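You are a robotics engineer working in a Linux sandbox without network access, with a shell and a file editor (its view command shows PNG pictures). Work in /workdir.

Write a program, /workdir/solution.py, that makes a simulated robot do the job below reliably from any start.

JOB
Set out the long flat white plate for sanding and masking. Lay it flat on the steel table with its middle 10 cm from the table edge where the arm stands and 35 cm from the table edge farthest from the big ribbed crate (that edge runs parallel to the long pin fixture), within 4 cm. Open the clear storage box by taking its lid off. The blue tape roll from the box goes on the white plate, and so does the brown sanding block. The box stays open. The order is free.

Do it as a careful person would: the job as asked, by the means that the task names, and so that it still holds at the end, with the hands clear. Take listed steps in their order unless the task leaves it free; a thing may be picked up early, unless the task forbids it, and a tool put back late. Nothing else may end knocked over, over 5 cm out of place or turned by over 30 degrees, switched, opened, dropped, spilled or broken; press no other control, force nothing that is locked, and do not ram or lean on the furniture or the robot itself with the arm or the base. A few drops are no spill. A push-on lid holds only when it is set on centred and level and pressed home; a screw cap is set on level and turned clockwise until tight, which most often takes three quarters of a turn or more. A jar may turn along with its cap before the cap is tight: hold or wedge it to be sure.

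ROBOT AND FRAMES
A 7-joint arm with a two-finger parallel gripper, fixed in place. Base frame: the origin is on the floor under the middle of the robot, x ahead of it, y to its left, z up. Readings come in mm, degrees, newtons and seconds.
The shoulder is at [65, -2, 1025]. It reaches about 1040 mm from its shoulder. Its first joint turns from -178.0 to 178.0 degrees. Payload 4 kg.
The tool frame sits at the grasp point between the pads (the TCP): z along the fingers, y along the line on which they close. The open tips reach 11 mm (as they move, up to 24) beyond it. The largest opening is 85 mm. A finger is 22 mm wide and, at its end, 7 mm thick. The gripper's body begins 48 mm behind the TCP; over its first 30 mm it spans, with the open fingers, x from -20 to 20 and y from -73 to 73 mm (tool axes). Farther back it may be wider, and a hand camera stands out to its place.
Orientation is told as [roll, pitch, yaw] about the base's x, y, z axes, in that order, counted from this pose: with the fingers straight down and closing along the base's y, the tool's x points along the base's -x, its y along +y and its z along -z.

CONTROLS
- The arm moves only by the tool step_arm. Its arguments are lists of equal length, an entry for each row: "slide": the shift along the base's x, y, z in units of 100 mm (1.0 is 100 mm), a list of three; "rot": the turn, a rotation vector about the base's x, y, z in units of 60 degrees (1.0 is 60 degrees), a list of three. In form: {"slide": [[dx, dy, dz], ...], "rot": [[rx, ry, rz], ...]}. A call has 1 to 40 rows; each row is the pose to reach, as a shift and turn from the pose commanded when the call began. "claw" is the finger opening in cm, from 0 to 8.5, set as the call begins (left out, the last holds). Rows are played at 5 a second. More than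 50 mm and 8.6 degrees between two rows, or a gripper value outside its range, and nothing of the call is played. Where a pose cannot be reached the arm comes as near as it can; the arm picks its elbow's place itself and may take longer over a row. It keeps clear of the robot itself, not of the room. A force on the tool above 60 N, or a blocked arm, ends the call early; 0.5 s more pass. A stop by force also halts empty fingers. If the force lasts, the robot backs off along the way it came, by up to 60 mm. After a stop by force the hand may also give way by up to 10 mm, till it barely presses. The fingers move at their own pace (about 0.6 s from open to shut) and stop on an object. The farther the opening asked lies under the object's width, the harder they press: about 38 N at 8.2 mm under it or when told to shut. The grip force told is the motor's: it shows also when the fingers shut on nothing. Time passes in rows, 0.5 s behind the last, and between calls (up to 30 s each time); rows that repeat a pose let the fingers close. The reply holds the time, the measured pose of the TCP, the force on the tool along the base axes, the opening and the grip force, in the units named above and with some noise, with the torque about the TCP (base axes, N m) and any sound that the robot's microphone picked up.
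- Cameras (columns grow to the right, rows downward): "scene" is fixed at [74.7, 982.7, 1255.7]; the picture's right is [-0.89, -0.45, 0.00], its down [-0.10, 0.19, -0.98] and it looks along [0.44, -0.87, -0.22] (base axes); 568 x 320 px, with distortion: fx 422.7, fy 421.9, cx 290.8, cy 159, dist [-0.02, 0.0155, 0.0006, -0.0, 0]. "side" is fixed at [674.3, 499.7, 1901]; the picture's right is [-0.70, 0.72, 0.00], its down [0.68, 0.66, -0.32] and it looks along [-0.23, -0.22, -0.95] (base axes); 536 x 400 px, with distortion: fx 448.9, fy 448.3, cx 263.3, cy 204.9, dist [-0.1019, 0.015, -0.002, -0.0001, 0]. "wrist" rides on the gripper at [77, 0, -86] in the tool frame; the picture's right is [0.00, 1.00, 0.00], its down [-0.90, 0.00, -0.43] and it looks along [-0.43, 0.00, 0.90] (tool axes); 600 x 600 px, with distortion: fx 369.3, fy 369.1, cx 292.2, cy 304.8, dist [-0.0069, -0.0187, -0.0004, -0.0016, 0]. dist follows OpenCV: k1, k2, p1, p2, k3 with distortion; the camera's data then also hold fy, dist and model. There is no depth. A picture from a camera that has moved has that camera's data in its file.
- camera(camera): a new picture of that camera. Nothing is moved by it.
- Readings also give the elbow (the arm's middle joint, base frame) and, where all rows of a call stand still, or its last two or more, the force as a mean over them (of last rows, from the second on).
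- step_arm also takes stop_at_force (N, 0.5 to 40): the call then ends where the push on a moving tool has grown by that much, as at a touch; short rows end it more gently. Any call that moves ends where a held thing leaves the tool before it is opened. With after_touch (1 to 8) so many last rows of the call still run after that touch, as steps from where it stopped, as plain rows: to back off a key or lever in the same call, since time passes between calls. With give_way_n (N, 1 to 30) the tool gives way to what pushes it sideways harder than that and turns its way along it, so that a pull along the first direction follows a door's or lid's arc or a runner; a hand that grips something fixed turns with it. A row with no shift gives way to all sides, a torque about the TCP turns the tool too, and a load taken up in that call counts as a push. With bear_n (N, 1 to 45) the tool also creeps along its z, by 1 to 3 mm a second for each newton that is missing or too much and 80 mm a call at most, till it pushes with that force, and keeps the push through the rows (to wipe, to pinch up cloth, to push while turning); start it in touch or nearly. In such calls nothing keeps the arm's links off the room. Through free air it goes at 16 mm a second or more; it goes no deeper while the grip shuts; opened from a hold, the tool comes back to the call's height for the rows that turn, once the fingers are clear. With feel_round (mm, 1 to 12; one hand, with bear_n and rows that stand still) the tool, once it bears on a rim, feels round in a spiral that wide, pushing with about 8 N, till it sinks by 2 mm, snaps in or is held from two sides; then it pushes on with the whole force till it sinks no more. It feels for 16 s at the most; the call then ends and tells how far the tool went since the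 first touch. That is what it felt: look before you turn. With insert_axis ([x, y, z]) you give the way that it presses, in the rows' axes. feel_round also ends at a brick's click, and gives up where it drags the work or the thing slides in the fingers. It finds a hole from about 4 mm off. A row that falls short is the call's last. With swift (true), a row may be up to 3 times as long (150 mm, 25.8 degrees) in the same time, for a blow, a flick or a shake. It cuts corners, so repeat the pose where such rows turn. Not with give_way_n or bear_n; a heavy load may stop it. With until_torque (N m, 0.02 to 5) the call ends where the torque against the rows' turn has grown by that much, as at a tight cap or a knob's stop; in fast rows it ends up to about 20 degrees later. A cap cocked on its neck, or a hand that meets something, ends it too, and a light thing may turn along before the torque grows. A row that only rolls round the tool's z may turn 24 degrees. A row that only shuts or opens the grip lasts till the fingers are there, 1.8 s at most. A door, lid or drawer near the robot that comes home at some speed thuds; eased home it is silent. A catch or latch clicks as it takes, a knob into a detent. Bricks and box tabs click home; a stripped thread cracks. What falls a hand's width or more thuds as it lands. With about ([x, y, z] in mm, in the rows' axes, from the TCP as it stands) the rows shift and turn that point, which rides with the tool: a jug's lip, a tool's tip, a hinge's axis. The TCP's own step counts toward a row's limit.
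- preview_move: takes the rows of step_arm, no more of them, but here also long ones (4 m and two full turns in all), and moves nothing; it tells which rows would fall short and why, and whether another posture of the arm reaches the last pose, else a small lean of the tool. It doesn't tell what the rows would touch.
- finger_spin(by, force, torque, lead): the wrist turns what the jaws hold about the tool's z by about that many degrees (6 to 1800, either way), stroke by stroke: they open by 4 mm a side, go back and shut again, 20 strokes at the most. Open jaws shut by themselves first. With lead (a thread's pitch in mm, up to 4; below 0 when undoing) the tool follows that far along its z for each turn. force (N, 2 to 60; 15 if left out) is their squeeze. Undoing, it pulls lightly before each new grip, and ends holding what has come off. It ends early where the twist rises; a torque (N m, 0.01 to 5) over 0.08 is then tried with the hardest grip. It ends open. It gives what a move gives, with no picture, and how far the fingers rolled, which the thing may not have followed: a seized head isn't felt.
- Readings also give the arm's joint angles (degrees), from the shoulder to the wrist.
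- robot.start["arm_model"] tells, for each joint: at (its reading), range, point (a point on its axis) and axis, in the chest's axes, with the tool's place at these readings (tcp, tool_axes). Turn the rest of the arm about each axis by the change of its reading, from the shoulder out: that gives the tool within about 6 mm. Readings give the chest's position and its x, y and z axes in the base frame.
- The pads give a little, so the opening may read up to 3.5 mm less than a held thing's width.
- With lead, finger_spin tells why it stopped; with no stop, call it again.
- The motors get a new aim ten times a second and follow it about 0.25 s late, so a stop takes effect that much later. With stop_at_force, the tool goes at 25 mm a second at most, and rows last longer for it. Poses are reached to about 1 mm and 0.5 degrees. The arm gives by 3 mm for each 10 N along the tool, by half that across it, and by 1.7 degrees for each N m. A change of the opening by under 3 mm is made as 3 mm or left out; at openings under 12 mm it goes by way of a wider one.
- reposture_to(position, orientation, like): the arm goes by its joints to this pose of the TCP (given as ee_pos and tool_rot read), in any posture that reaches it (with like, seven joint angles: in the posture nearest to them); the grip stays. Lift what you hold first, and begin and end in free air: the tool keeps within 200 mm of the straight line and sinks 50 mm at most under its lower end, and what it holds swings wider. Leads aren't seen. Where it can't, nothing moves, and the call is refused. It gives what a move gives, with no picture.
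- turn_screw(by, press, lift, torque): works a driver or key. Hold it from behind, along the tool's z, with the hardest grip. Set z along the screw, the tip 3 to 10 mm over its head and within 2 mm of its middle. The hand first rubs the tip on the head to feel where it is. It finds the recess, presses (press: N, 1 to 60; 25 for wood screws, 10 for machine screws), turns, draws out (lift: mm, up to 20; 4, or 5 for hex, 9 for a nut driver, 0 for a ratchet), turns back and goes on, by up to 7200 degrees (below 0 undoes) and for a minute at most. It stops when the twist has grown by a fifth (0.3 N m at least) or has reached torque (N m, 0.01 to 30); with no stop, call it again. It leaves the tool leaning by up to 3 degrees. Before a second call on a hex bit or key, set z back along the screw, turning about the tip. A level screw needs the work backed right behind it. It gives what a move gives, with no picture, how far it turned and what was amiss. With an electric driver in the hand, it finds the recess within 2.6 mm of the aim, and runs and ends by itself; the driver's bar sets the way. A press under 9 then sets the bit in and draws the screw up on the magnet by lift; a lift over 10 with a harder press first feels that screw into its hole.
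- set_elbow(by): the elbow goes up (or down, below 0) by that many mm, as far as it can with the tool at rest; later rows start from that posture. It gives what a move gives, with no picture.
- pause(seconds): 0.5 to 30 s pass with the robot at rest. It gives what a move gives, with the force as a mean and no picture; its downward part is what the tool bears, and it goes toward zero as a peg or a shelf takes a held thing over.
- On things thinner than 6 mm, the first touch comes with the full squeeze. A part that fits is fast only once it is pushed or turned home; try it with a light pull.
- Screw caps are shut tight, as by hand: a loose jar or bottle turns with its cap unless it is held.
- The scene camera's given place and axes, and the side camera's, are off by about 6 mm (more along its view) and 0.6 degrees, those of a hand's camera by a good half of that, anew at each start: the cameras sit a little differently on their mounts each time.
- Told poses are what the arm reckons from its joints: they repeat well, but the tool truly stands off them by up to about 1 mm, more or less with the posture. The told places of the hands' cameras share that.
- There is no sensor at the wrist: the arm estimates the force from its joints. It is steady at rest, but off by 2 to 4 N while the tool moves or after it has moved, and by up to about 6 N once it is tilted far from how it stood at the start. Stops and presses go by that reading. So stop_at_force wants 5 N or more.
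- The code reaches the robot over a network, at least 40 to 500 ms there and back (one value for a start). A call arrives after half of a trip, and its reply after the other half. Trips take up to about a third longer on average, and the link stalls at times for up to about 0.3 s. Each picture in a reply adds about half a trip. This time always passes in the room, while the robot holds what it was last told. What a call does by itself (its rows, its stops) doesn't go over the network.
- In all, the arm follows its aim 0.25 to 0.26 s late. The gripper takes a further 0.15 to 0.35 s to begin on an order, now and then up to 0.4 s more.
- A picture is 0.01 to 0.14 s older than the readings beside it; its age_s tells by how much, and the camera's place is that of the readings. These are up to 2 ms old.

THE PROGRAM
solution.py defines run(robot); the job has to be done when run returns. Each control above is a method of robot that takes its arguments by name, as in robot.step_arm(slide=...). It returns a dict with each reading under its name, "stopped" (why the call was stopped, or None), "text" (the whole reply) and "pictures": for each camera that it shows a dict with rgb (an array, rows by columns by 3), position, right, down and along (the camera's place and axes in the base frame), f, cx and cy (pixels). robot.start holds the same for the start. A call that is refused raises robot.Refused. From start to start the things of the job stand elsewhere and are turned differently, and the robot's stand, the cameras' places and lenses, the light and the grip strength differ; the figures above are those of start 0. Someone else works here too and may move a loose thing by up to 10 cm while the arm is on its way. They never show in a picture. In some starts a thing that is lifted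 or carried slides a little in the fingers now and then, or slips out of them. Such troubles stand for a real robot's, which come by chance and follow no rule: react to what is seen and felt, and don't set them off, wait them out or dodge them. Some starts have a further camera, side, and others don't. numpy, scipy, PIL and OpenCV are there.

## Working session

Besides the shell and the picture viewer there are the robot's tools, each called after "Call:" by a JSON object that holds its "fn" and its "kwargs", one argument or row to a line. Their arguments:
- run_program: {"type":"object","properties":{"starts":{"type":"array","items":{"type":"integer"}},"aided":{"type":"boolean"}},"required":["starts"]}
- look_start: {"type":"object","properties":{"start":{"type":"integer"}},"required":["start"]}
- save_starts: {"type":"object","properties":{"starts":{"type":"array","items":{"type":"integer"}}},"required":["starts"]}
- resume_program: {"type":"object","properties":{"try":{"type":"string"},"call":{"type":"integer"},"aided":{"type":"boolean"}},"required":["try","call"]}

Start 0 reads:
time: 0.0
ee_pos: [176.3, 332.6, 1168.4]
tool_rot: [0.1, 0.0, 0.0]
force: [0.0, 0.0, 0.0]
ft_torque: [0.0, 0.0, 0.0]
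grip_width: 85.0
grasp_force: 0.0
joint angles: [70.7, 5.4, 0.2, 78.4, -0.1, 96.2, 109.5]
elbow: [78.0, 35.0, 1443.9]
chest position: [-0.1, 0.0, 1024.8]
chest axes: [[1.0, -0.0004, 0.0], [0.0004, 1.0, 0.0], [0.0, 0.0, 1.0]]
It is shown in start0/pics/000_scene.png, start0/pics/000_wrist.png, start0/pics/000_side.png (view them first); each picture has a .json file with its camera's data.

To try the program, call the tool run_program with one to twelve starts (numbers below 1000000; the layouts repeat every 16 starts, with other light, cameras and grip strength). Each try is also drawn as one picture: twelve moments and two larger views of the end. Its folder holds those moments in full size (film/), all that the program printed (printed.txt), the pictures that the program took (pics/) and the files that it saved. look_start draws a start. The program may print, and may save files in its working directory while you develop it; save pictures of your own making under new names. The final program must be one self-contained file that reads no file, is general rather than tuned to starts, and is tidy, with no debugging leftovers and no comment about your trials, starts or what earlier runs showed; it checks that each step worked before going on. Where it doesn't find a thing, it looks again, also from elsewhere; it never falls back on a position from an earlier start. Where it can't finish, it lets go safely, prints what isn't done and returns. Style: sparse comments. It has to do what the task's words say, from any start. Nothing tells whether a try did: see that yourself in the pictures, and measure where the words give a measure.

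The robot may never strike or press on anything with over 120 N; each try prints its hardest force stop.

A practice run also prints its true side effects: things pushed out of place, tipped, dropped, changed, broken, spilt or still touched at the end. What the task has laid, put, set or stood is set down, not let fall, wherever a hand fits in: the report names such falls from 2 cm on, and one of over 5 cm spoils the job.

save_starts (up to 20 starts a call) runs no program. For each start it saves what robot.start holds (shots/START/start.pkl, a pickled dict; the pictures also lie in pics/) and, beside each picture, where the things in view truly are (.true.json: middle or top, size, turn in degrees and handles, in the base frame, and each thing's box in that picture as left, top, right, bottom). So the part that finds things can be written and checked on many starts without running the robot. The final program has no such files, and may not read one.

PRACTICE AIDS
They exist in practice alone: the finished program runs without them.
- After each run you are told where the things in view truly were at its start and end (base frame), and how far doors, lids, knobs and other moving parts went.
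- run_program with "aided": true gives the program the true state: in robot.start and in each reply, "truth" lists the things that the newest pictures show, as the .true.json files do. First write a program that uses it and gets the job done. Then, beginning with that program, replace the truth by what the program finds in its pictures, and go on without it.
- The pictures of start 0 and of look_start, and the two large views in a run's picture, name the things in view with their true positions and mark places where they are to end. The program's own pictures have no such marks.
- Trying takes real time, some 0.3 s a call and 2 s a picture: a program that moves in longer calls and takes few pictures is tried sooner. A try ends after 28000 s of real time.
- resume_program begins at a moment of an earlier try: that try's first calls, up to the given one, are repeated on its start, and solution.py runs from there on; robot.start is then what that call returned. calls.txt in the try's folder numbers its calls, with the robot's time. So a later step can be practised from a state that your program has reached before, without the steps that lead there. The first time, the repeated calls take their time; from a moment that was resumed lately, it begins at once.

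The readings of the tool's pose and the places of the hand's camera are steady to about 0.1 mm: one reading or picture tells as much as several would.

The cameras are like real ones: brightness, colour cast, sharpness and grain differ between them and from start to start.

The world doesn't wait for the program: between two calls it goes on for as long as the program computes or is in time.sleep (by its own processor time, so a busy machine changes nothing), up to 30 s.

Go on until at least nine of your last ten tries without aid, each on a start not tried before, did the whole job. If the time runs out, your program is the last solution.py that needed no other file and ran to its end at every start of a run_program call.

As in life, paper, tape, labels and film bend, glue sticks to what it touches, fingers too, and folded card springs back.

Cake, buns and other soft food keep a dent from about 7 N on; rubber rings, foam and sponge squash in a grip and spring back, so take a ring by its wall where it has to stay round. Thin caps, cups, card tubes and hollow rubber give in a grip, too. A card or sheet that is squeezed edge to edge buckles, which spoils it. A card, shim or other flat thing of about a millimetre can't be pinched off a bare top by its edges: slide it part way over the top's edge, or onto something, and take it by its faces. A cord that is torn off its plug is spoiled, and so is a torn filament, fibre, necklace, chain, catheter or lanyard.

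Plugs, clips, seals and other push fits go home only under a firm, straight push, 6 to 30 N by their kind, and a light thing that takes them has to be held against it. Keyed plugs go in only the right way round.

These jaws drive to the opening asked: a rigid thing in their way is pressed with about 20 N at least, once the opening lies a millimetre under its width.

```bash
cd /workdir; ls -laR . | head -50; cat start0/pics/*.json; nproc; free -g; python3 -c "import sys,cv2,scipy,numpy;print(sys.version,cv2.__version__,scipy.__version__,numpy.__version__)"; pip list 2>/dev/null
```

```text
.:
total 16
drwxr-xr-x  4 agent agent 4096 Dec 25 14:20 .
drwxr-xr-x 22 root  root  4096 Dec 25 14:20 ..
drwxr-xr-x  2 agent agent 4096 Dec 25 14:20 pics
drwxr-xr-x  3 agent agent 4096 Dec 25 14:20 start0

./pics:
total 8
drwxr-xr-x 2 agent agent 4096 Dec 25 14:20 .
drwxr-xr-x 4 agent agent 4096 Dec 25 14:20 ..

./start0:
total 12
drwxr-xr-x 3 agent agent 4096 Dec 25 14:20 .
drwxr-xr-x 4 agent agent 4096 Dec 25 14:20 ..
drwxr-xr-x 2 agent agent 4096 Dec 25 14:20 pics

./start0/pics:
total 1164
drwxr-xr-x 2 agent agent   4096 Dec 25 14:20 .
drwxr-xr-x 3 agent agent   4096 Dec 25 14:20 ..
-rw-r--r-- 1 agent agent    270 Jan  1  1970 000_scene.json
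-rw-r--r-- 1 agent agent 287820 Jan  1  1970 000_scene.png
-rw-r--r-- 1 agent agent    271 Jan  1  1970 000_side.json
-rw-r--r-- 1 agent agent 343032 Jan  1  1970 000_side.png
-rw-r--r-- 1 agent agent    273 Jan  1  1970 000_wrist.json
-rw-r--r-- 1 agent agent 533825 Jan  1  1970 000_wrist.png
{"position": [74.7, 982.7, 1255.7], "right": [-0.8949, -0.4462, 0.0], "down": [-0.0965, 0.1935, -0.9763], "along": [0.4356, -0.8738, -0.2162], "f": 422.7, "cx": 290.8, "cy": 159.0, "fy": 421.9, "dist": [-0.02, 0.0155, 0.0006, -0.0, 0], "model": "radial", "age_s": 0.076}{"position": [674.3, 499.7, 1901.0], "right": [-0.6959, 0.7182, 0.0], "down": [0.6807, 0.6595, -0.319], "along": [-0.2291, -0.222, -0.9477], "f": 448.9, "cx": 263.3, "cy": 204.9, "fy": 448.3, "dist": [-0.1019, 0.015, -0.002, -0.0001, 0], "model": "radial", "age_s": 0.05}{"position": [99.9, 332.1, 1253.9], "right": [0.0003, 1.0, 0.0019], "down": [0.9026, -0.0011, 0.4304], "along": [0.4304, 0.0017, -0.9026], "f": 369.3, "cx": 292.2, "cy": 304.8, "fy": 369.1, "dist": [-0.0069, -0.0187, -0.0004, -0.0016, 0], "model": "radial", "age_s": 0.049}2
               total        used        free      shared  buff/cache   available
Mem:               3           0           3           0           0           3
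Swap:              0           0           0
3.13.15 (main, Aug  5 2026, 12:25:43) [GCC 15.3.0] 4.12.0 1.16.1 2.3.5
```

View /workdir/start0/pics/000_scene.png

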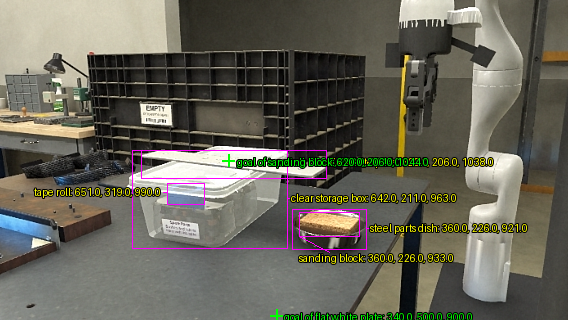

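View /workdir/start0/pics/000_wrist.png

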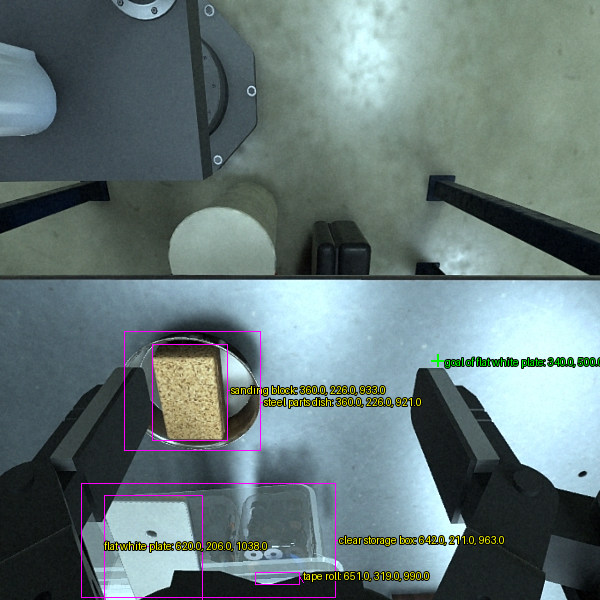

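View /workdir/start0/pics/000_side.png

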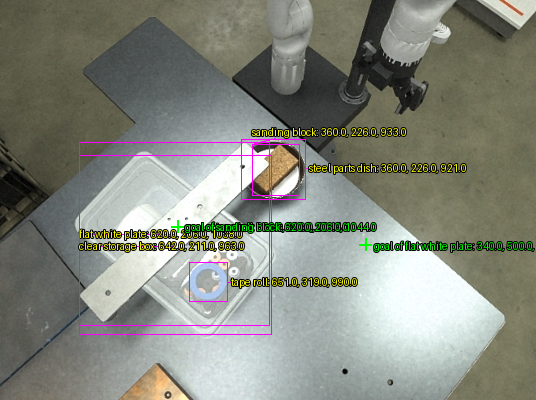

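Call:
{"fn": "save_starts", "kwargs": {
  "starts": [0,1,2,3,4,5,6,7,8,9,10,11,12,13,14,15]
}}

```text
shots/0: start.pkl, pics/000_scene.true.json, pics/000_wrist.true.json, pics/000_side.true.json
shots/1: start.pkl, pics/000_scene.true.json, pics/000_wrist.true.json, pics/000_side.true.json
shots/2: start.pkl, pics/000_scene.true.json, pics/000_wrist.true.json, pics/000_side.true.json
shots/3: start.pkl, pics/000_scene.true.json, pics/000_wrist.true.json, pics/000_side.true.json
shots/4: start.pkl, pics/000_scene.true.json, pics/000_wrist.true.json, pics/000_side.true.json
shots/5: start.pkl, pics/000_scene.true.json, pics/000_wrist.true.json, pics/000_side.true.json
shots/6: start.pkl, pics/000_scene.true.json, pics/000_wrist.true.json, pics/000_side.true.json
shots/7: start.pkl, pics/000_scene.true.json, pics/000_wrist.true.json, pics/000_side.true.json
shots/8: start.pkl, pics/000_scene.true.json, pics/000_wrist.true.json, pics/000_side.true.json
shots/9: start.pkl, pics/000_scene.true.json, pics/000_wrist.true.json, pics/000_side.true.json
shots/10: start.pkl, pics/000_scene.true.json, pics/000_wrist.true.json, pics/000_side.true.json
shots/11: start.pkl, pics/000_scene.true.json, pics/000_wrist.true.json, pics/000_side.true.json
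shots/12: start.pkl, pics/000_scene.true.json, pics/000_wrist.true.json, pics/000_side.true.json
shots/13: start.pkl, pics/000_scene.true.json, pics/000_wrist.true.json, pics/000_side.true.json
shots/14: start.pkl, pics/000_scene.true.json, pics/000_wrist.true.json, pics/000_side.true.json
shots/15: start.pkl, pics/000_scene.true.json, pics/000_wrist.true.json, pics/000_side.true.json
```

```bash
cd /workdir; ls -R shots/0 shots/1; cat shots/0/pics/000_side.true.json; echo; python3 -c "
import pickle
d=pickle.load(open('shots/0/start.pkl','rb'))
for k,v in d.items():
    if k=='pictures':
        for c,p in v.items(): print(c,{a:(b if a!='rgb' else b.shape) for a,b in p.items()})
    else: print(k,':',v)
"
```

```text
shots/0:
pics
start.pkl

shots/0/pics:
000_scene.json
000_scene.png
000_scene.true.json
000_side.json
000_side.png
000_side.true.json
000_wrist.json
000_wrist.png
000_wrist.true.json

shots/1:
pics
start.pkl

shots/1/pics:
000_scene.json
000_scene.png
000_scene.true.json
000_side.json
000_side.png
000_side.true.json
000_wrist.json
000_wrist.png
000_wrist.true.json
{"time_s": 0.0, "things": [{"name": "flat white plate", "centre": [620.0, 206.0, 1038.0], "size": [460.0, 76.0, 6.0], "yaw": 180.0, "tilt": 0, "foot_top_z": [1035.0, 1041.0], "box": [79, 142, 269, 325]}, {"name": "bare table strip", "top": [370.0, 245.0, 900.0], "size": [256.0, 1200.0], "yaw": 180.0}, {"name": "clear storage box", "centre": [642.0, 211.0, 963.0], "size": [207.0, 353.0, 126.0], "yaw": -174.0, "tilt": 0, "foot_top_z": [900.0, 1026.0], "box": [79, 155, 271, 334]}, {"name": "tape roll", "centre": [651.0, 319.0, 990.0], "size": [76.0, 72.0, 24.0], "yaw": 180.0, "tilt": 0, "foot_top_z": [978.0, 1002.0], "box": [189, 262, 227, 301]}, {"name": "sanding block", "centre": [360.0, 226.0, 933.0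], "size": [110.0, 62.0, 30.0], "yaw": 180.0, "tilt": 0, "foot_top_z": [918.0, 948.0], "box": [252, 144, 299, 195]}, {"name": "steel parts dish", "centre": [360.0, 226.0, 921.0], "size": [150.0, 146.0, 42.0], "yaw": 180.0, "tilt": 0, "foot_top_z": [900.0, 942.0], "box": [241, 139, 305, 199]}]}
stopped : None
text : time: 0.0
ee_pos: [176.3, 332.6, 1168.4]
tool_rot: [0.1, 0.0, 0.0]
force: [0.0, 0.0, 0.0]
ft_torque: [0.0, 0.0, 0.0]
grip_width: 85.0
grasp_force: 0.0
joint angles: [70.7, 5.4, 0.2, 78.4, -0.1, 96.2, 109.5]
elbow: [78.0, 35.0, 1443.9]
chest position: [-0.1, 0.0, 1024.8]
chest axes: [[1.0, -0.0004, 0.0], [0.0004, 1.0, 0.0], [0.0, 0.0, 1.0]]
time : 0.0
ee_pos : [176.3, 332.6, 1168.4]
tool_rot : [0.1, 0.0, 0.0]
force : [0.0, 0.0, 0.0]
ft_torque : [0.0, 0.0, 0.0]
grip_width : 85.0
grasp_force : 0.0
joint angles : [70.7, 5.4, 0.2, 78.4, -0.1, 96.2, 109.5]
elbow : [78.0, 35.0, 1443.9]
chest position : [-0.1, 0.0, 1024.8]
chest axes : [[1.0, -0.0004, 0.0], [0.0004, 1.0, 0.0], [0.0, 0.0, 1.0]]
scene {'position': array([  74.7,  982.7, 1255.7]), 'right': array([-0.8949, -0.4462,  0.    ]), 'down': array([-0.0965,  0.1935, -0.9763]), 'along': array([ 0.4356, -0.8738, -0.2162]), 'f': 422.7, 'cx': 290.8, 'cy': 159.0, 'fy': 421.9, 'dist': array([-0.02  ,  0.0155,  0.0006, -0.    ,  0.    ]), 'model': 'radial', 'age_s': 0.076, 'rgb': (320, 568, 3)}
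wrist {'position': array([  99.9,  332.1, 1253.9]), 'right': array([3.0e-04, 1.0e+00, 1.9e-03]), 'down': array([ 0.9026, -0.0011,  0.4304]), 'along': array([ 0.4304,  0.0017, -0.9026]), 'f': 369.3, 'cx': 292.2, 'cy': 304.8, 'fy': 369.1, 'dist': array([-0.0069, -0.0187, -0.0004, -0.0016,  0.    ]), 'model': 'radial', 'age_s': 0.049, 'rgb': (600, 600, 3)}
side {'position': array([ 674.3,  499.7, 1901. ]), 'right': array([-0.6959,  0.7182,  0.    ]), 'down': array([ 0.6807,  0.6595, -0.319 ]), 'along': array([-0.2291, -0.222 , -0.9477]), 'f': 448.9, 'cx': 263.3, 'cy': 204.9, 'fy': 448.3, 'dist': array([-1.019e-01,  1.500e-02, -2.000e-03, -1.000e-04,  0.000e+00]), 'model': 'radial', 'age_s': 0.05, 'rgb': (400, 536, 3)}
arm_model : {'at': [70.66, 5.38, 0.16, 78.36, -0.06, 96.21, 109.48], 'range': [[-175.0, 175.0], [-126.0, 126.0], [-175.0, 175.0], [2.0, 145.0], [-175.0, 175.0], [-117.0, 117.0], [-175.0, 175.0]], 'point': [[60.0, 0.0, -128.4], [65.1, -1.8, 0.0], [77.6, 14.7, 209.5], [78.1, 35.5, 418.9], [141.3, 232.9, 441.6], [176.3, 332.2, 453.2], [176.0, 332.4, 285.7]], 'axis': [[0.0, 0.0, 1.0], [-0.9436, 0.3312, 0.0], [-0.0311, -0.0885, -0.9956], [-0.9427, 0.3338, -0.0003], [-0.3318, -0.937, -0.1091], [-0.9427, 0.3337, 0.0008], [0.0004, -0.001, 1.0]], 'slides': [False, False, False, False, False, False, False], 'tcp': [176.0, 332.6, 143.7], 'tool_axes': [[-1.0, 0.0002, 0.0004], [0.0002, 1.0, 0.001], [-0.0004, 0.001, -1.0]]}
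```

```bash
cd /workdir; cat > summ.py <<'E'
import pickle,json,glob,numpy as np
for s in range(16):
    d=pickle.load(open(f'shots/{s}/start.pkl','rb'))
    print('==',s,d['ee_pos'],d['tool_rot'],d['joint angles'],d['chest position'],list(d['pictures']), d['chest axes'][0])
    th={}
    for f in glob.glob(f'shots/{s}/pics/*.true.json'):
        for t in json.load(open(f))['things']: th[t['name']]=t
    for n,t in sorted(th.items()):
        print('   ',n,{k:v for k,v in t.items() if k not in('name','box')})
E
python3 summ.py
cat > mont.py <<'E'
import cv2,sys,numpy as np
def mont(files,out,cols,w=None):
    ims=[cv2.imread(f) if isinstance(f,str) else f for f in files]
    ims=[i if i is not None else np.zeros((100,100,3),np.uint8) for i in ims]
    if w: ims=[cv2.resize(i,(w,int(i.shape[0]*w/i.shape[1])),interpolation=cv2.INTER_AREA if w<i.shape[1] else cv2.INTER_CUBIC) for i in ims]
    H=max(i.shape[0] for i in ims);W=max(i.shape[1] for i in ims)
    rows=(len(ims)+cols-1)//cols
    M=np.zeros((rows*H,cols*W,3),np.uint8)
    for k,i in enumerate(ims):
        r,c=divmod(k,cols);M[r*H:r*H+i.shape[0],c*W:c*W+i.shape[1]]=i
    cv2.imwrite(out,M)
if __name__=='__main__':
    mont(sys.argv[4:],sys.argv[1],int(sys.argv[2]),int(sys.argv[3]) or None)
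E
mkdir -p v; python3 mont.py v/side.png 4 480 $(for i in $(seq 0 15); do echo shots/$i/pics/000_side.png; done); python3 mont.py v/wrist.png 4 450 $(for i in $(seq 0 15); do echo shots/$i/pics/000_wrist.png; done); python3 mont.py v/scene.png 4 480 $(for i in $(seq 0 15); do echo shots/$i/pics/000_scene.png; done)
```

```text
== 0 [176.3, 332.6, 1168.4] [0.1, 0.0, 0.0] [70.7, 5.4, 0.2, 78.4, -0.1, 96.2, 109.5] [-0.1, 0.0, 1024.8] ['scene', 'wrist', 'side'] [1.0, -0.0004, 0.0]
    bare table strip {'top': [370.0, 245.0, 900.0], 'size': [256.0, 1200.0], 'yaw': 180.0}
    clear storage box {'centre': [642.0, 211.0, 963.0], 'size': [207.0, 353.0, 126.0], 'yaw': -174.0, 'tilt': 0, 'foot_top_z': [900.0, 1026.0]}
    flat white plate {'centre': [620.0, 206.0, 1038.0], 'size': [460.0, 76.0, 6.0], 'yaw': 180.0, 'tilt': 0, 'foot_top_z': [1035.0, 1041.0]}
    sanding block {'centre': [360.0, 226.0, 933.0], 'size': [110.0, 62.0, 30.0], 'yaw': 180.0, 'tilt': 0, 'foot_top_z': [918.0, 948.0]}
    steel parts dish {'centre': [360.0, 226.0, 921.0], 'size': [150.0, 146.0, 42.0], 'yaw': 180.0, 'tilt': 0, 'foot_top_z': [900.0, 942.0]}
    tape roll {'centre': [651.0, 319.0, 990.0], 'size': [76.0, 72.0, 24.0], 'yaw': 180.0, 'tilt': 0, 'foot_top_z': [978.0, 1002.0]}
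== 1 [367.8, -78.8, 1224.9] [0.0, 0.0, 0.0] [1.8, 1.8, 17.4, 71.8, -0.6, 106.5, -164.6] [-0.1, 0.0, 1024.6] ['scene', 'wrist', 'side'] [1.0, -0.0004, 0.0]
    bare table strip {'top': [370.0, 295.0, 900.0], 'size': [256.0, 1200.0], 'yaw': 180.0}
    clear storage box {'centre': [642.0, 237.0, 963.0], 'size': [207.0, 353.0, 126.0], 'yaw': -174.0, 'tilt': 0, 'foot_top_z': [900.0, 1026.0]}
    flat white plate {'centre': [620.0, 232.0, 1038.0], 'size': [460.0, 76.0, 6.0], 'yaw': 180.0, 'tilt': 0, 'foot_top_z': [1035.0, 1041.0]}
    sanding block {'centre': [360.0, 252.0, 933.0], 'size': [110.0, 62.0, 30.0], 'yaw': 180.0, 'tilt': 0, 'foot_top_z': [918.0, 948.0]}
    tape roll {'centre': [651.0, 345.0, 990.0], 'size': [76.0, 72.0, 24.0], 'yaw': 180.0, 'tilt': 0, 'foot_top_z': [978.0, 1002.0]}
== 2 [375.5, 26.6, 1168.4] [0.0, 0.0, -0.1] [-61.6, 25.1, -102.1, 82.1, 25.1, 102.2, 144.0] [-0.2, 0.0, 1024.6] ['scene', 'wrist', 'side'] [1.0, -0.0004, 0.0]
    bare table strip {'top': [370.0, 295.0, 900.0], 'size': [256.0, 1200.0], 'yaw': 180.0}
    clear storage box {'centre': [642.0, 287.0, 963.0], 'size': [207.0, 353.0, 126.0], 'yaw': -174.0, 'tilt': 0, 'foot_top_z': [900.0, 1026.0]}
    flat white plate {'centre': [620.0, 282.0, 1038.0], 'size': [460.0, 76.0, 6.0], 'yaw': 180.0, 'tilt': 0, 'foot_top_z': [1035.0, 1041.0]}
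    label roll {'centre': [676.0, 206.0, 960.0], 'size': [113.0, 113.0, 56.0], 'yaw': -174.0, 'tilt': 90, 'foot_top_z': [904.0, 1017.0]}
    sanding block {'centre': [360.0, 302.0, 933.0], 'size': [110.0, 62.0, 30.0], 'yaw': 180.0, 'tilt': 0, 'foot_top_z': [918.0, 948.0]}
    sealed pack of bushes {'centre': [642.0, 287.0, 947.0], 'size': [165.0, 105.0, 86.0], 'yaw': -174.0, 'tilt': 0, 'foot_top_z': [904.0, 990.0]}
    steel parts dish {'centre': [360.0, 302.0, 921.0], 'size': [150.0, 146.0, 42.0], 'yaw': 180.0, 'tilt': 0, 'foot_top_z': [900.0, 942.0]}
    storage box lid {'centre': [642.0, 287.0, 1026.0], 'size': [224.0, 378.0, 17.0], 'yaw': -174.0, 'tilt': 0, 'foot_top_z': [1018.0, 1035.0]}
    tape roll {'centre': [651.0, 395.0, 990.0], 'size': [76.0, 72.0, 24.0], 'yaw': 180.0, 'tilt': 0, 'foot_top_z': [978.0, 1002.0]}
== 3 [369.0, -74.7, 1169.1] [0.0, -0.2, -0.2] [-129.1, -27.8, -70.6, 82.0, -27.4, 106.0, -127.5] [0.0, -0.1, 1024.7] ['scene', 'wrist', 'side'] [1.0, -0.0004, 0.0]
    bare table strip {'top': [370.0, 345.0, 900.0], 'size': [256.0, 1200.0], 'yaw': 180.0}
    clear storage box {'centre': [686.0, 185.0, 963.0], 'size': [207.0, 353.0, 126.0], 'yaw': -174.0, 'tilt': 0, 'foot_top_z': [900.0, 1026.0]}
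    flat white plate {'centre': [664.0, 180.0, 1038.0], 'size': [460.0, 76.0, 6.0], 'yaw': 180.0, 'tilt': 0, 'foot_top_z': [1035.0, 1041.0]}
    label roll {'centre': [720.0, 104.0, 960.0], 'size': [113.0, 113.0, 56.0], 'yaw': -174.0, 'tilt': 90, 'foot_top_z': [904.0, 1017.0]}
    sanding block {'centre': [404.0, 200.0, 933.0], 'size': [110.0, 62.0, 30.0], 'yaw': 180.0, 'tilt': 0, 'foot_top_z': [918.0, 948.0]}
    steel parts dish {'centre': [404.0, 200.0, 921.0], 'size': [150.0, 146.0, 42.0], 'yaw': 180.0, 'tilt': 0, 'foot_top_z': [900.0, 942.0]}
    storage box lid {'centre': [686.0, 185.0, 1026.0], 'size': [224.0, 378.0, 17.0], 'yaw': -174.0, 'tilt': 0, 'foot_top_z': [1018.0, 1035.0]}
    tape roll {'centre': [695.0, 293.0, 990.0], 'size': [76.0, 72.0, 24.0], 'yaw': 180.0, 'tilt': 0, 'foot_top_z': [978.0, 1002.0]}
== 4 [205.1, 315.4, 1168.5] [0.0, 0.0, -0.1] [66.3, 4.7, 1.4, 79.1, -0.1, 96.2, 115.0] [0.0, 0.1, 1024.8] ['scene', 'wrist', 'side'] [1.0, -0.0004, 0.0]
    bare table strip {'top': [370.0, 295.0, 900.0], 'size': [256.0, 1200.0], 'yaw': 180.0}
    clear storage box {'centre': [642.0, 60.0, 963.0], 'size': [207.0, 353.0, 126.0], 'yaw': -174.0, 'tilt': 0, 'foot_top_z': [900.0, 1026.0]}
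    flat white plate {'centre': [620.0, 55.0, 1038.0], 'size': [460.0, 76.0, 6.0], 'yaw': 180.0, 'tilt': 0, 'foot_top_z': [1035.0, 1041.0]}
    sanding block {'centre': [360.0, 75.0, 933.0], 'size': [110.0, 62.0, 30.0], 'yaw': 180.0, 'tilt': 0, 'foot_top_z': [918.0, 948.0]}
    steel parts dish {'centre': [360.0, 75.0, 921.0], 'size': [150.0, 146.0, 42.0], 'yaw': 180.0, 'tilt': 0, 'foot_top_z': [900.0, 942.0]}
    tape roll {'centre': [651.0, 168.0, 990.0], 'size': [76.0, 72.0, 24.0], 'yaw': 180.0, 'tilt': 0, 'foot_top_z': [978.0, 1002.0]}
== 5 [373.9, 41.9, 1168.2] [0.0, 0.0, 0.0] [109.2, -19.9, 74.7, 85.1, 19.5, 99.8, 148.1] [0.1, -0.2, 1024.9] ['scene', 'wrist', 'side'] [1.0, -0.0004, 0.0]
    bare table strip {'top': [420.0, 295.0, 900.0], 'size': [256.0, 1200.0], 'yaw': 180.0}
    clear storage box {'centre': [660.0, 135.0, 963.0], 'size': [207.0, 353.0, 126.0], 'yaw': -174.0, 'tilt': 0, 'foot_top_z': [900.0, 1026.0]}
    flat white plate {'centre': [638.0, 130.0, 1038.0], 'size': [460.0, 76.0, 6.0], 'yaw': 180.0, 'tilt': 0, 'foot_top_z': [1035.0, 1041.0]}
    label roll {'centre': [694.0, 54.0, 960.0], 'size': [113.0, 113.0, 56.0], 'yaw': -174.0, 'tilt': 90, 'foot_top_z': [904.0, 1017.0]}
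    sanding block {'centre': [378.0, 150.0, 933.0], 'size': [110.0, 62.0, 30.0], 'yaw': 180.0, 'tilt': 0, 'foot_top_z': [918.0, 948.0]}
    sealed pack of bushes {'centre': [649.0, 242.0, 941.0], 'size': [165.0, 99.0, 74.0], 'yaw': -174.0, 'tilt': 0, 'foot_top_z': [904.0, 978.0]}
    steel parts dish {'centre': [378.0, 150.0, 921.0], 'size': [150.0, 146.0, 42.0], 'yaw': 180.0, 'tilt': 0, 'foot_top_z': [900.0, 942.0]}
    storage box lid {'centre': [660.0, 135.0, 1026.0], 'size': [224.0, 378.0, 17.0], 'yaw': -174.0, 'tilt': 0, 'foot_top_z': [1018.0, 1035.0]}
    tape roll {'centre': [669.0, 243.0, 990.0], 'size': [76.0, 72.0, 24.0], 'yaw': 180.0, 'tilt': 0, 'foot_top_z': [978.0, 1002.0]}
== 6 [404.7, 184.2, 1204.7] [0.1, -0.1, -0.1] [13.6, 12.8, -20.3, 63.5, 4.6, 104.3, 147.7] [-0.0, -0.1, 1024.7] ['scene', 'wrist', 'side'] [1.0, -0.0004, 0.0]
    bare table strip {'top': [370.0, 245.0, 900.0], 'size': [256.0, 1200.0], 'yaw': 180.0}
    clear storage box {'centre': [642.0, 125.0, 963.0], 'size': [207.0, 353.0, 126.0], 'yaw': -174.0, 'tilt': 0, 'foot_top_z': [900.0, 1026.0]}
    flat white plate {'centre': [620.0, 120.0, 1038.0], 'size': [460.0, 76.0, 6.0], 'yaw': 180.0, 'tilt': 0, 'foot_top_z': [1035.0, 1041.0]}
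    label roll {'centre': [676.0, 44.0, 960.0], 'size': [113.0, 113.0, 56.0], 'yaw': -174.0, 'tilt': 90, 'foot_top_z': [904.0, 1017.0]}
    sanding block {'centre': [360.0, 140.0, 933.0], 'size': [110.0, 62.0, 30.0], 'yaw': 180.0, 'tilt': 0, 'foot_top_z': [918.0, 948.0]}
    sealed pack of bushes {'centre': [642.0, 125.0, 947.0], 'size': [165.0, 105.0, 86.0], 'yaw': -174.0, 'tilt': 0, 'foot_top_z': [904.0, 990.0]}
    steel parts dish {'centre': [360.0, 140.0, 921.0], 'size': [150.0, 146.0, 42.0], 'yaw': 180.0, 'tilt': 0, 'foot_top_z': [900.0, 942.0]}
    storage box lid {'centre': [642.0, 125.0, 1026.0], 'size': [224.0, 378.0, 17.0], 'yaw': -174.0, 'tilt': 0, 'foot_top_z': [1018.0, 1035.0]}
    tape roll {'centre': [651.0, 233.0, 990.0], 'size': [76.0, 72.0, 24.0], 'yaw': 180.0, 'tilt': 0, 'foot_top_z': [978.0, 1002.0]}
== 7 [371.9, 56.5, 1168.2] [0.0, 0.0, 0.0] [-56.8, 23.6, -100.3, 82.0, 23.7, 101.5, 140.6] [-0.1, -0.1, 1024.8] ['scene', 'wrist', 'side'] [1.0, -0.0004, 0.0]
    bare table strip {'top': [370.0, 345.0, 900.0], 'size': [256.0, 1200.0], 'yaw': 180.0}
    clear storage box {'centre': [589.0, 185.0, 963.0], 'size': [207.0, 353.0, 126.0], 'yaw': -174.0, 'tilt': 0, 'foot_top_z': [900.0, 1026.0]}
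    flat white plate {'centre': [567.0, 180.0, 1038.0], 'size': [460.0, 76.0, 6.0], 'yaw': 180.0, 'tilt': 0, 'foot_top_z': [1035.0, 1041.0]}
    label roll {'centre': [623.0, 104.0, 960.0], 'size': [113.0, 113.0, 56.0], 'yaw': -174.0, 'tilt': 90, 'foot_top_z': [904.0, 1017.0]}
    sanding block {'centre': [307.0, 200.0, 933.0], 'size': [110.0, 62.0, 30.0], 'yaw': 180.0, 'tilt': 0, 'foot_top_z': [918.0, 948.0]}
    sealed pack of bushes {'centre': [578.0, 292.0, 941.0], 'size': [165.0, 99.0, 74.0], 'yaw': -174.0, 'tilt': 0, 'foot_top_z': [904.0, 978.0]}
    steel parts dish {'centre': [307.0, 200.0, 921.0], 'size': [150.0, 146.0, 42.0], 'yaw': 180.0, 'tilt': 0, 'foot_top_z': [900.0, 942.0]}
    storage box lid {'centre': [589.0, 185.0, 1026.0], 'size': [224.0, 378.0, 17.0], 'yaw': -174.0, 'tilt': 0, 'foot_top_z': [1018.0, 1035.0]}
    tape roll {'centre': [598.0, 293.0, 990.0], 'size': [76.0, 72.0, 24.0], 'yaw': 180.0, 'tilt': 0, 'foot_top_z': [978.0, 1002.0]}
== 8 [266.1, 264.8, 1169.1] [0.0, 0.0, 0.0] [51.4, 3.2, -0.6, 80.7, 0.1, 96.2, 128.1] [-0.0, -0.1, 1024.7] ['scene', 'wrist', 'side'] [1.0, -0.0004, 0.0]
    bare table strip {'top': [420.0, 295.0, 900.0], 'size': [256.0, 1200.0], 'yaw': 180.0}
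    clear storage box {'centre': [692.0, 66.0, 963.0], 'size': [207.0, 353.0, 126.0], 'yaw': -174.0, 'tilt': 0, 'foot_top_z': [900.0, 1026.0]}
    flat white plate {'centre': [670.0, 61.0, 1038.0], 'size': [460.0, 76.0, 6.0], 'yaw': 180.0, 'tilt': 0, 'foot_top_z': [1035.0, 1041.0]}
    sanding block {'centre': [410.0, 81.0, 933.0], 'size': [110.0, 62.0, 30.0], 'yaw': 180.0, 'tilt': 0, 'foot_top_z': [918.0, 948.0]}
    steel parts dish {'centre': [410.0, 81.0, 921.0], 'size': [150.0, 146.0, 42.0], 'yaw': 180.0, 'tilt': 0, 'foot_top_z': [900.0, 942.0]}
    tape roll {'centre': [701.0, 174.0, 990.0], 'size': [76.0, 72.0, 24.0], 'yaw': 180.0, 'tilt': 0, 'foot_top_z': [978.0, 1002.0]}
== 9 [357.7, 116.6, 1208.3] [0.0, 0.0, 0.0] [122.1, -12.1, 83.9, 76.4, 12.4, 104.6, 144.8] [-0.1, -0.0, 1024.8] ['scene', 'wrist', 'side'] [1.0, -0.0004, 0.0]
    bare table strip {'top': [370.0, 345.0, 900.0], 'size': [256.0, 1200.0], 'yaw': 180.0}
    clear storage box {'centre': [642.0, 260.0, 963.0], 'size': [207.0, 353.0, 126.0], 'yaw': -174.0, 'tilt': 0, 'foot_top_z': [900.0, 1026.0]}
    flat white plate {'centre': [620.0, 255.0, 1038.0], 'size': [460.0, 76.0, 6.0], 'yaw': 180.0, 'tilt': 0, 'foot_top_z': [1035.0, 1041.0]}
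    label roll {'centre': [676.0, 179.0, 960.0], 'size': [113.0, 113.0, 56.0], 'yaw': -174.0, 'tilt': 90, 'foot_top_z': [904.0, 1017.0]}
    sanding block {'centre': [360.0, 275.0, 933.0], 'size': [110.0, 62.0, 30.0], 'yaw': 180.0, 'tilt': 0, 'foot_top_z': [918.0, 948.0]}
    sealed pack of bushes {'centre': [642.0, 260.0, 947.0], 'size': [165.0, 105.0, 86.0], 'yaw': -174.0, 'tilt': 0, 'foot_top_z': [904.0, 990.0]}
    steel parts dish {'centre': [360.0, 275.0, 921.0], 'size': [150.0, 146.0, 42.0], 'yaw': 180.0, 'tilt': 0, 'foot_top_z': [900.0, 942.0]}
    storage box lid {'centre': [642.0, 260.0, 1026.0], 'size': [224.0, 378.0, 17.0], 'yaw': -174.0, 'tilt': 0, 'foot_top_z': [1018.0, 1035.0]}
    tape roll {'centre': [651.0, 368.0, 990.0], 'size': [76.0, 72.0, 24.0], 'yaw': 180.0, 'tilt': 0, 'foot_top_z': [978.0, 1002.0]}
== 10 [364.6, 92.5, 1168.4] [0.0, 0.0, -0.1] [-52.6, 17.6, -93.2, 81.8, 17.8, 98.8, 141.9] [-0.1, -0.1, 1024.6] ['scene', 'wrist', 'side'] [1.0, -0.0004, 0.0]
    bare table strip {'top': [420.0, 295.0, 900.0], 'size': [256.0, 1200.0], 'yaw': 180.0}
    clear storage box {'centre': [760.0, 135.0, 963.0], 'size': [207.0, 353.0, 126.0], 'yaw': -174.0, 'tilt': 0, 'foot_top_z': [900.0, 1026.0]}
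    flat white plate {'centre': [738.0, 130.0, 1038.0], 'size': [460.0, 76.0, 6.0], 'yaw': 180.0, 'tilt': 0, 'foot_top_z': [1035.0, 1041.0]}
    sanding block {'centre': [478.0, 150.0, 933.0], 'size': [110.0, 62.0, 30.0], 'yaw': 180.0, 'tilt': 0, 'foot_top_z': [918.0, 948.0]}
    steel parts dish {'centre': [478.0, 150.0, 921.0], 'size': [150.0, 146.0, 42.0], 'yaw': 180.0, 'tilt': 0, 'foot_top_z': [900.0, 942.0]}
    storage box lid {'centre': [760.0, 135.0, 1026.0], 'size': [224.0, 378.0, 17.0], 'yaw': -174.0, 'tilt': 0, 'foot_top_z': [1018.0, 1035.0]}
    tape roll {'centre': [769.0, 243.0, 990.0], 'size': [76.0, 72.0, 24.0], 'yaw': 180.0, 'tilt': 0, 'foot_top_z': [978.0, 1002.0]}
== 11 [347.3, 145.4, 1251.1] [0.0, 0.0, -0.1] [15.3, 4.5, -13.0, 63.9, 1.1, 111.7, 152.1] [-0.2, 0.1, 1024.9] ['scene', 'wrist', 'side'] [1.0, -0.0004, 0.0]
    bare table strip {'top': [370.0, 245.0, 900.0], 'size': [256.0, 1200.0], 'yaw': 180.0}
    clear storage box {'centre': [693.0, 85.0, 963.0], 'size': [207.0, 353.0, 126.0], 'yaw': -174.0, 'tilt': 0, 'foot_top_z': [900.0, 1026.0]}
    flat white plate {'centre': [671.0, 80.0, 1038.0], 'size': [460.0, 76.0, 6.0], 'yaw': 180.0, 'tilt': 0, 'foot_top_z': [1035.0, 1041.0]}
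    sanding block {'centre': [411.0, 100.0, 933.0], 'size': [110.0, 62.0, 30.0], 'yaw': 180.0, 'tilt': 0, 'foot_top_z': [918.0, 948.0]}
    steel parts dish {'centre': [411.0, 100.0, 921.0], 'size': [150.0, 146.0, 42.0], 'yaw': 180.0, 'tilt': 0, 'foot_top_z': [900.0, 942.0]}
    storage box lid {'centre': [693.0, 85.0, 1026.0], 'size': [224.0, 378.0, 17.0], 'yaw': -174.0, 'tilt': 0, 'foot_top_z': [1018.0, 1035.0]}
    tape roll {'centre': [702.0, 193.0, 990.0], 'size': [76.0, 72.0, 24.0], 'yaw': 180.0, 'tilt': 0, 'foot_top_z': [978.0, 1002.0]}
== 12 [273.5, 259.2, 1168.7] [0.1, -0.1, 0.0] [50.0, 3.1, -0.3, 80.8, 0.1, 96.0, 129.7] [-0.1, -0.0, 1024.9] ['scene', 'wrist', 'side'] [1.0, 0.0, 0.0]
    bare table strip {'top': [370.0, 345.0, 900.0], 'size': [256.0, 1200.0], 'yaw': 180.0}
    clear storage box {'centre': [642.0, 220.0, 963.0], 'size': [207.0, 353.0, 126.0], 'yaw': -174.0, 'tilt': 0, 'foot_top_z': [900.0, 1026.0]}
    flat white plate {'centre': [620.0, 215.0, 1038.0], 'size': [460.0, 76.0, 6.0], 'yaw': -180.0, 'tilt': 0, 'foot_top_z': [1035.0, 1041.0]}
    sanding block {'centre': [360.0, 235.0, 933.0], 'size': [110.0, 62.0, 30.0], 'yaw': -180.0, 'tilt': 0, 'foot_top_z': [918.0, 948.0]}
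    sealed pack of bushes {'centre': [642.0, 220.0, 947.0], 'size': [165.0, 105.0, 86.0], 'yaw': -174.0, 'tilt': 0, 'foot_top_z': [904.0, 990.0]}
    steel parts dish {'centre': [360.0, 235.0, 921.0], 'size': [150.0, 146.0, 42.0], 'yaw': -180.0, 'tilt': 0, 'foot_top_z': [900.0, 942.0]}
    storage box lid {'centre': [642.0, 220.0, 1026.0], 'size': [224.0, 378.0, 17.0], 'yaw': -174.0, 'tilt': 0, 'foot_top_z': [1018.0, 1035.0]}
    tape roll {'centre': [651.0, 329.0, 990.0], 'size': [76.0, 72.0, 24.0], 'yaw': -180.0, 'tilt': 0, 'foot_top_z': [978.0, 1002.0]}
== 13 [219.3, 305.7, 1168.3] [0.0, 0.1, 0.0] [62.3, 4.4, 0.1, 79.5, -0.1, 96.1, 117.8] [0.0, 0.0, 1024.7] ['scene', 'wrist', 'side'] [1.0, -0.0004, 0.0]
    bare table strip {'top': [370.0, 295.0, 900.0], 'size': [256.0, 1200.0], 'yaw': 180.0}
    clear storage box {'centre': [642.0, 194.0, 963.0], 'size': [207.0, 353.0, 126.0], 'yaw': -174.0, 'tilt': 0, 'foot_top_z': [900.0, 1026.0]}
    flat white plate {'centre': [620.0, 189.0, 1038.0], 'size': [460.0, 76.0, 6.0], 'yaw': 180.0, 'tilt': 0, 'foot_top_z': [1035.0, 1041.0]}
    sanding block {'centre': [360.0, 209.0, 933.0], 'size': [110.0, 62.0, 30.0], 'yaw': 180.0, 'tilt': 0, 'foot_top_z': [918.0, 948.0]}
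    steel parts dish {'centre': [360.0, 209.0, 921.0], 'size': [150.0, 146.0, 42.0], 'yaw': 180.0, 'tilt': 0, 'foot_top_z': [900.0, 942.0]}
    tape roll {'centre': [651.0, 302.0, 990.0], 'size': [76.0, 72.0, 24.0], 'yaw': 180.0, 'tilt': 0, 'foot_top_z': [978.0, 1002.0]}
== 14 [371.8, -52.5, 1214.6] [0.0, 0.1, 0.0] [4.6, 1.3, 15.0, 74.2, -0.4, 104.6, -169.7] [0.1, -0.2, 1024.7] ['scene', 'wrist', 'side'] [1.0, -0.0004, 0.0]
    bare table strip {'top': [370.0, 245.0, 900.0], 'size': [256.0, 1200.0], 'yaw': 180.0}
    clear storage box {'centre': [642.0, 52.0, 963.0], 'size': [207.0, 353.0, 126.0], 'yaw': -174.0, 'tilt': 0, 'foot_top_z': [900.0, 1026.0]}
    flat white plate {'centre': [620.0, 47.0, 1038.0], 'size': [460.0, 76.0, 6.0], 'yaw': 180.0, 'tilt': 0, 'foot_top_z': [1035.0, 1041.0]}
    label roll {'centre': [676.0, -29.0, 960.0], 'size': [113.0, 113.0, 56.0], 'yaw': -174.0, 'tilt': 90, 'foot_top_z': [904.0, 1017.0]}
    sanding block {'centre': [360.0, 67.0, 933.0], 'size': [110.0, 62.0, 30.0], 'yaw': 180.0, 'tilt': 0, 'foot_top_z': [918.0, 948.0]}
    sealed pack of bushes {'centre': [631.0, 159.0, 941.0], 'size': [165.0, 99.0, 74.0], 'yaw': -174.0, 'tilt': 0, 'foot_top_z': [904.0, 978.0]}
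    steel parts dish {'centre': [360.0, 67.0, 921.0], 'size': [150.0, 146.0, 42.0], 'yaw': 180.0, 'tilt': 0, 'foot_top_z': [900.0, 942.0]}
    storage box lid {'centre': [642.0, 52.0, 1026.0], 'size': [224.0, 378.0, 17.0], 'yaw': -174.0, 'tilt': 0, 'foot_top_z': [1018.0, 1035.0]}
    tape roll {'centre': [651.0, 160.0, 990.0], 'size': [76.0, 72.0, 24.0], 'yaw': 180.0, 'tilt': 0, 'foot_top_z': [978.0, 1002.0]}
== 15 [376.2, -11.4, 1168.5] [0.0, 0.0, -0.1] [105.6, -26.9, 69.9, 85.1, 26.0, 103.4, 148.5] [-0.0, -0.1, 1025.0] ['scene', 'wrist', 'side'] [1.0, -0.0004, 0.0]
    bare table strip {'top': [370.0, 245.0, 900.0], 'size': [256.0, 1200.0], 'yaw': 180.0}
    clear storage box {'centre': [642.0, 199.0, 963.0], 'size': [207.0, 353.0, 126.0], 'yaw': -174.0, 'tilt': 0, 'foot_top_z': [900.0, 1026.0]}
    flat white plate {'centre': [620.0, 194.0, 1038.0], 'size': [460.0, 76.0, 6.0], 'yaw': 180.0, 'tilt': 0, 'foot_top_z': [1035.0, 1041.0]}
    label roll {'centre': [676.0, 118.0, 960.0], 'size': [113.0, 113.0, 56.0], 'yaw': -174.0, 'tilt': 90, 'foot_top_z': [904.0, 1017.0]}
    sanding block {'centre': [360.0, 214.0, 933.0], 'size': [110.0, 62.0, 30.0], 'yaw': 180.0, 'tilt': 0, 'foot_top_z': [918.0, 948.0]}
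    sealed pack of bushes {'centre': [642.0, 199.0, 947.0], 'size': [165.0, 105.0, 86.0], 'yaw': -174.0, 'tilt': 0, 'foot_top_z': [904.0, 990.0]}
    steel parts dish {'centre': [360.0, 214.0, 921.0], 'size': [150.0, 146.0, 42.0], 'yaw': 180.0, 'tilt': 0, 'foot_top_z': [900.0, 942.0]}
    storage box lid {'centre': [642.0, 199.0, 1026.0], 'size': [224.0, 378.0, 17.0], 'yaw': -174.0, 'tilt': 0, 'foot_top_z': [1018.0, 1035.0]}
    tape roll {'centre': [651.0, 307.0, 990.0], 'size': [76.0, 72.0, 24.0], 'yaw': 180.0, 'tilt': 0, 'foot_top_z': [978.0, 1002.0]}
```

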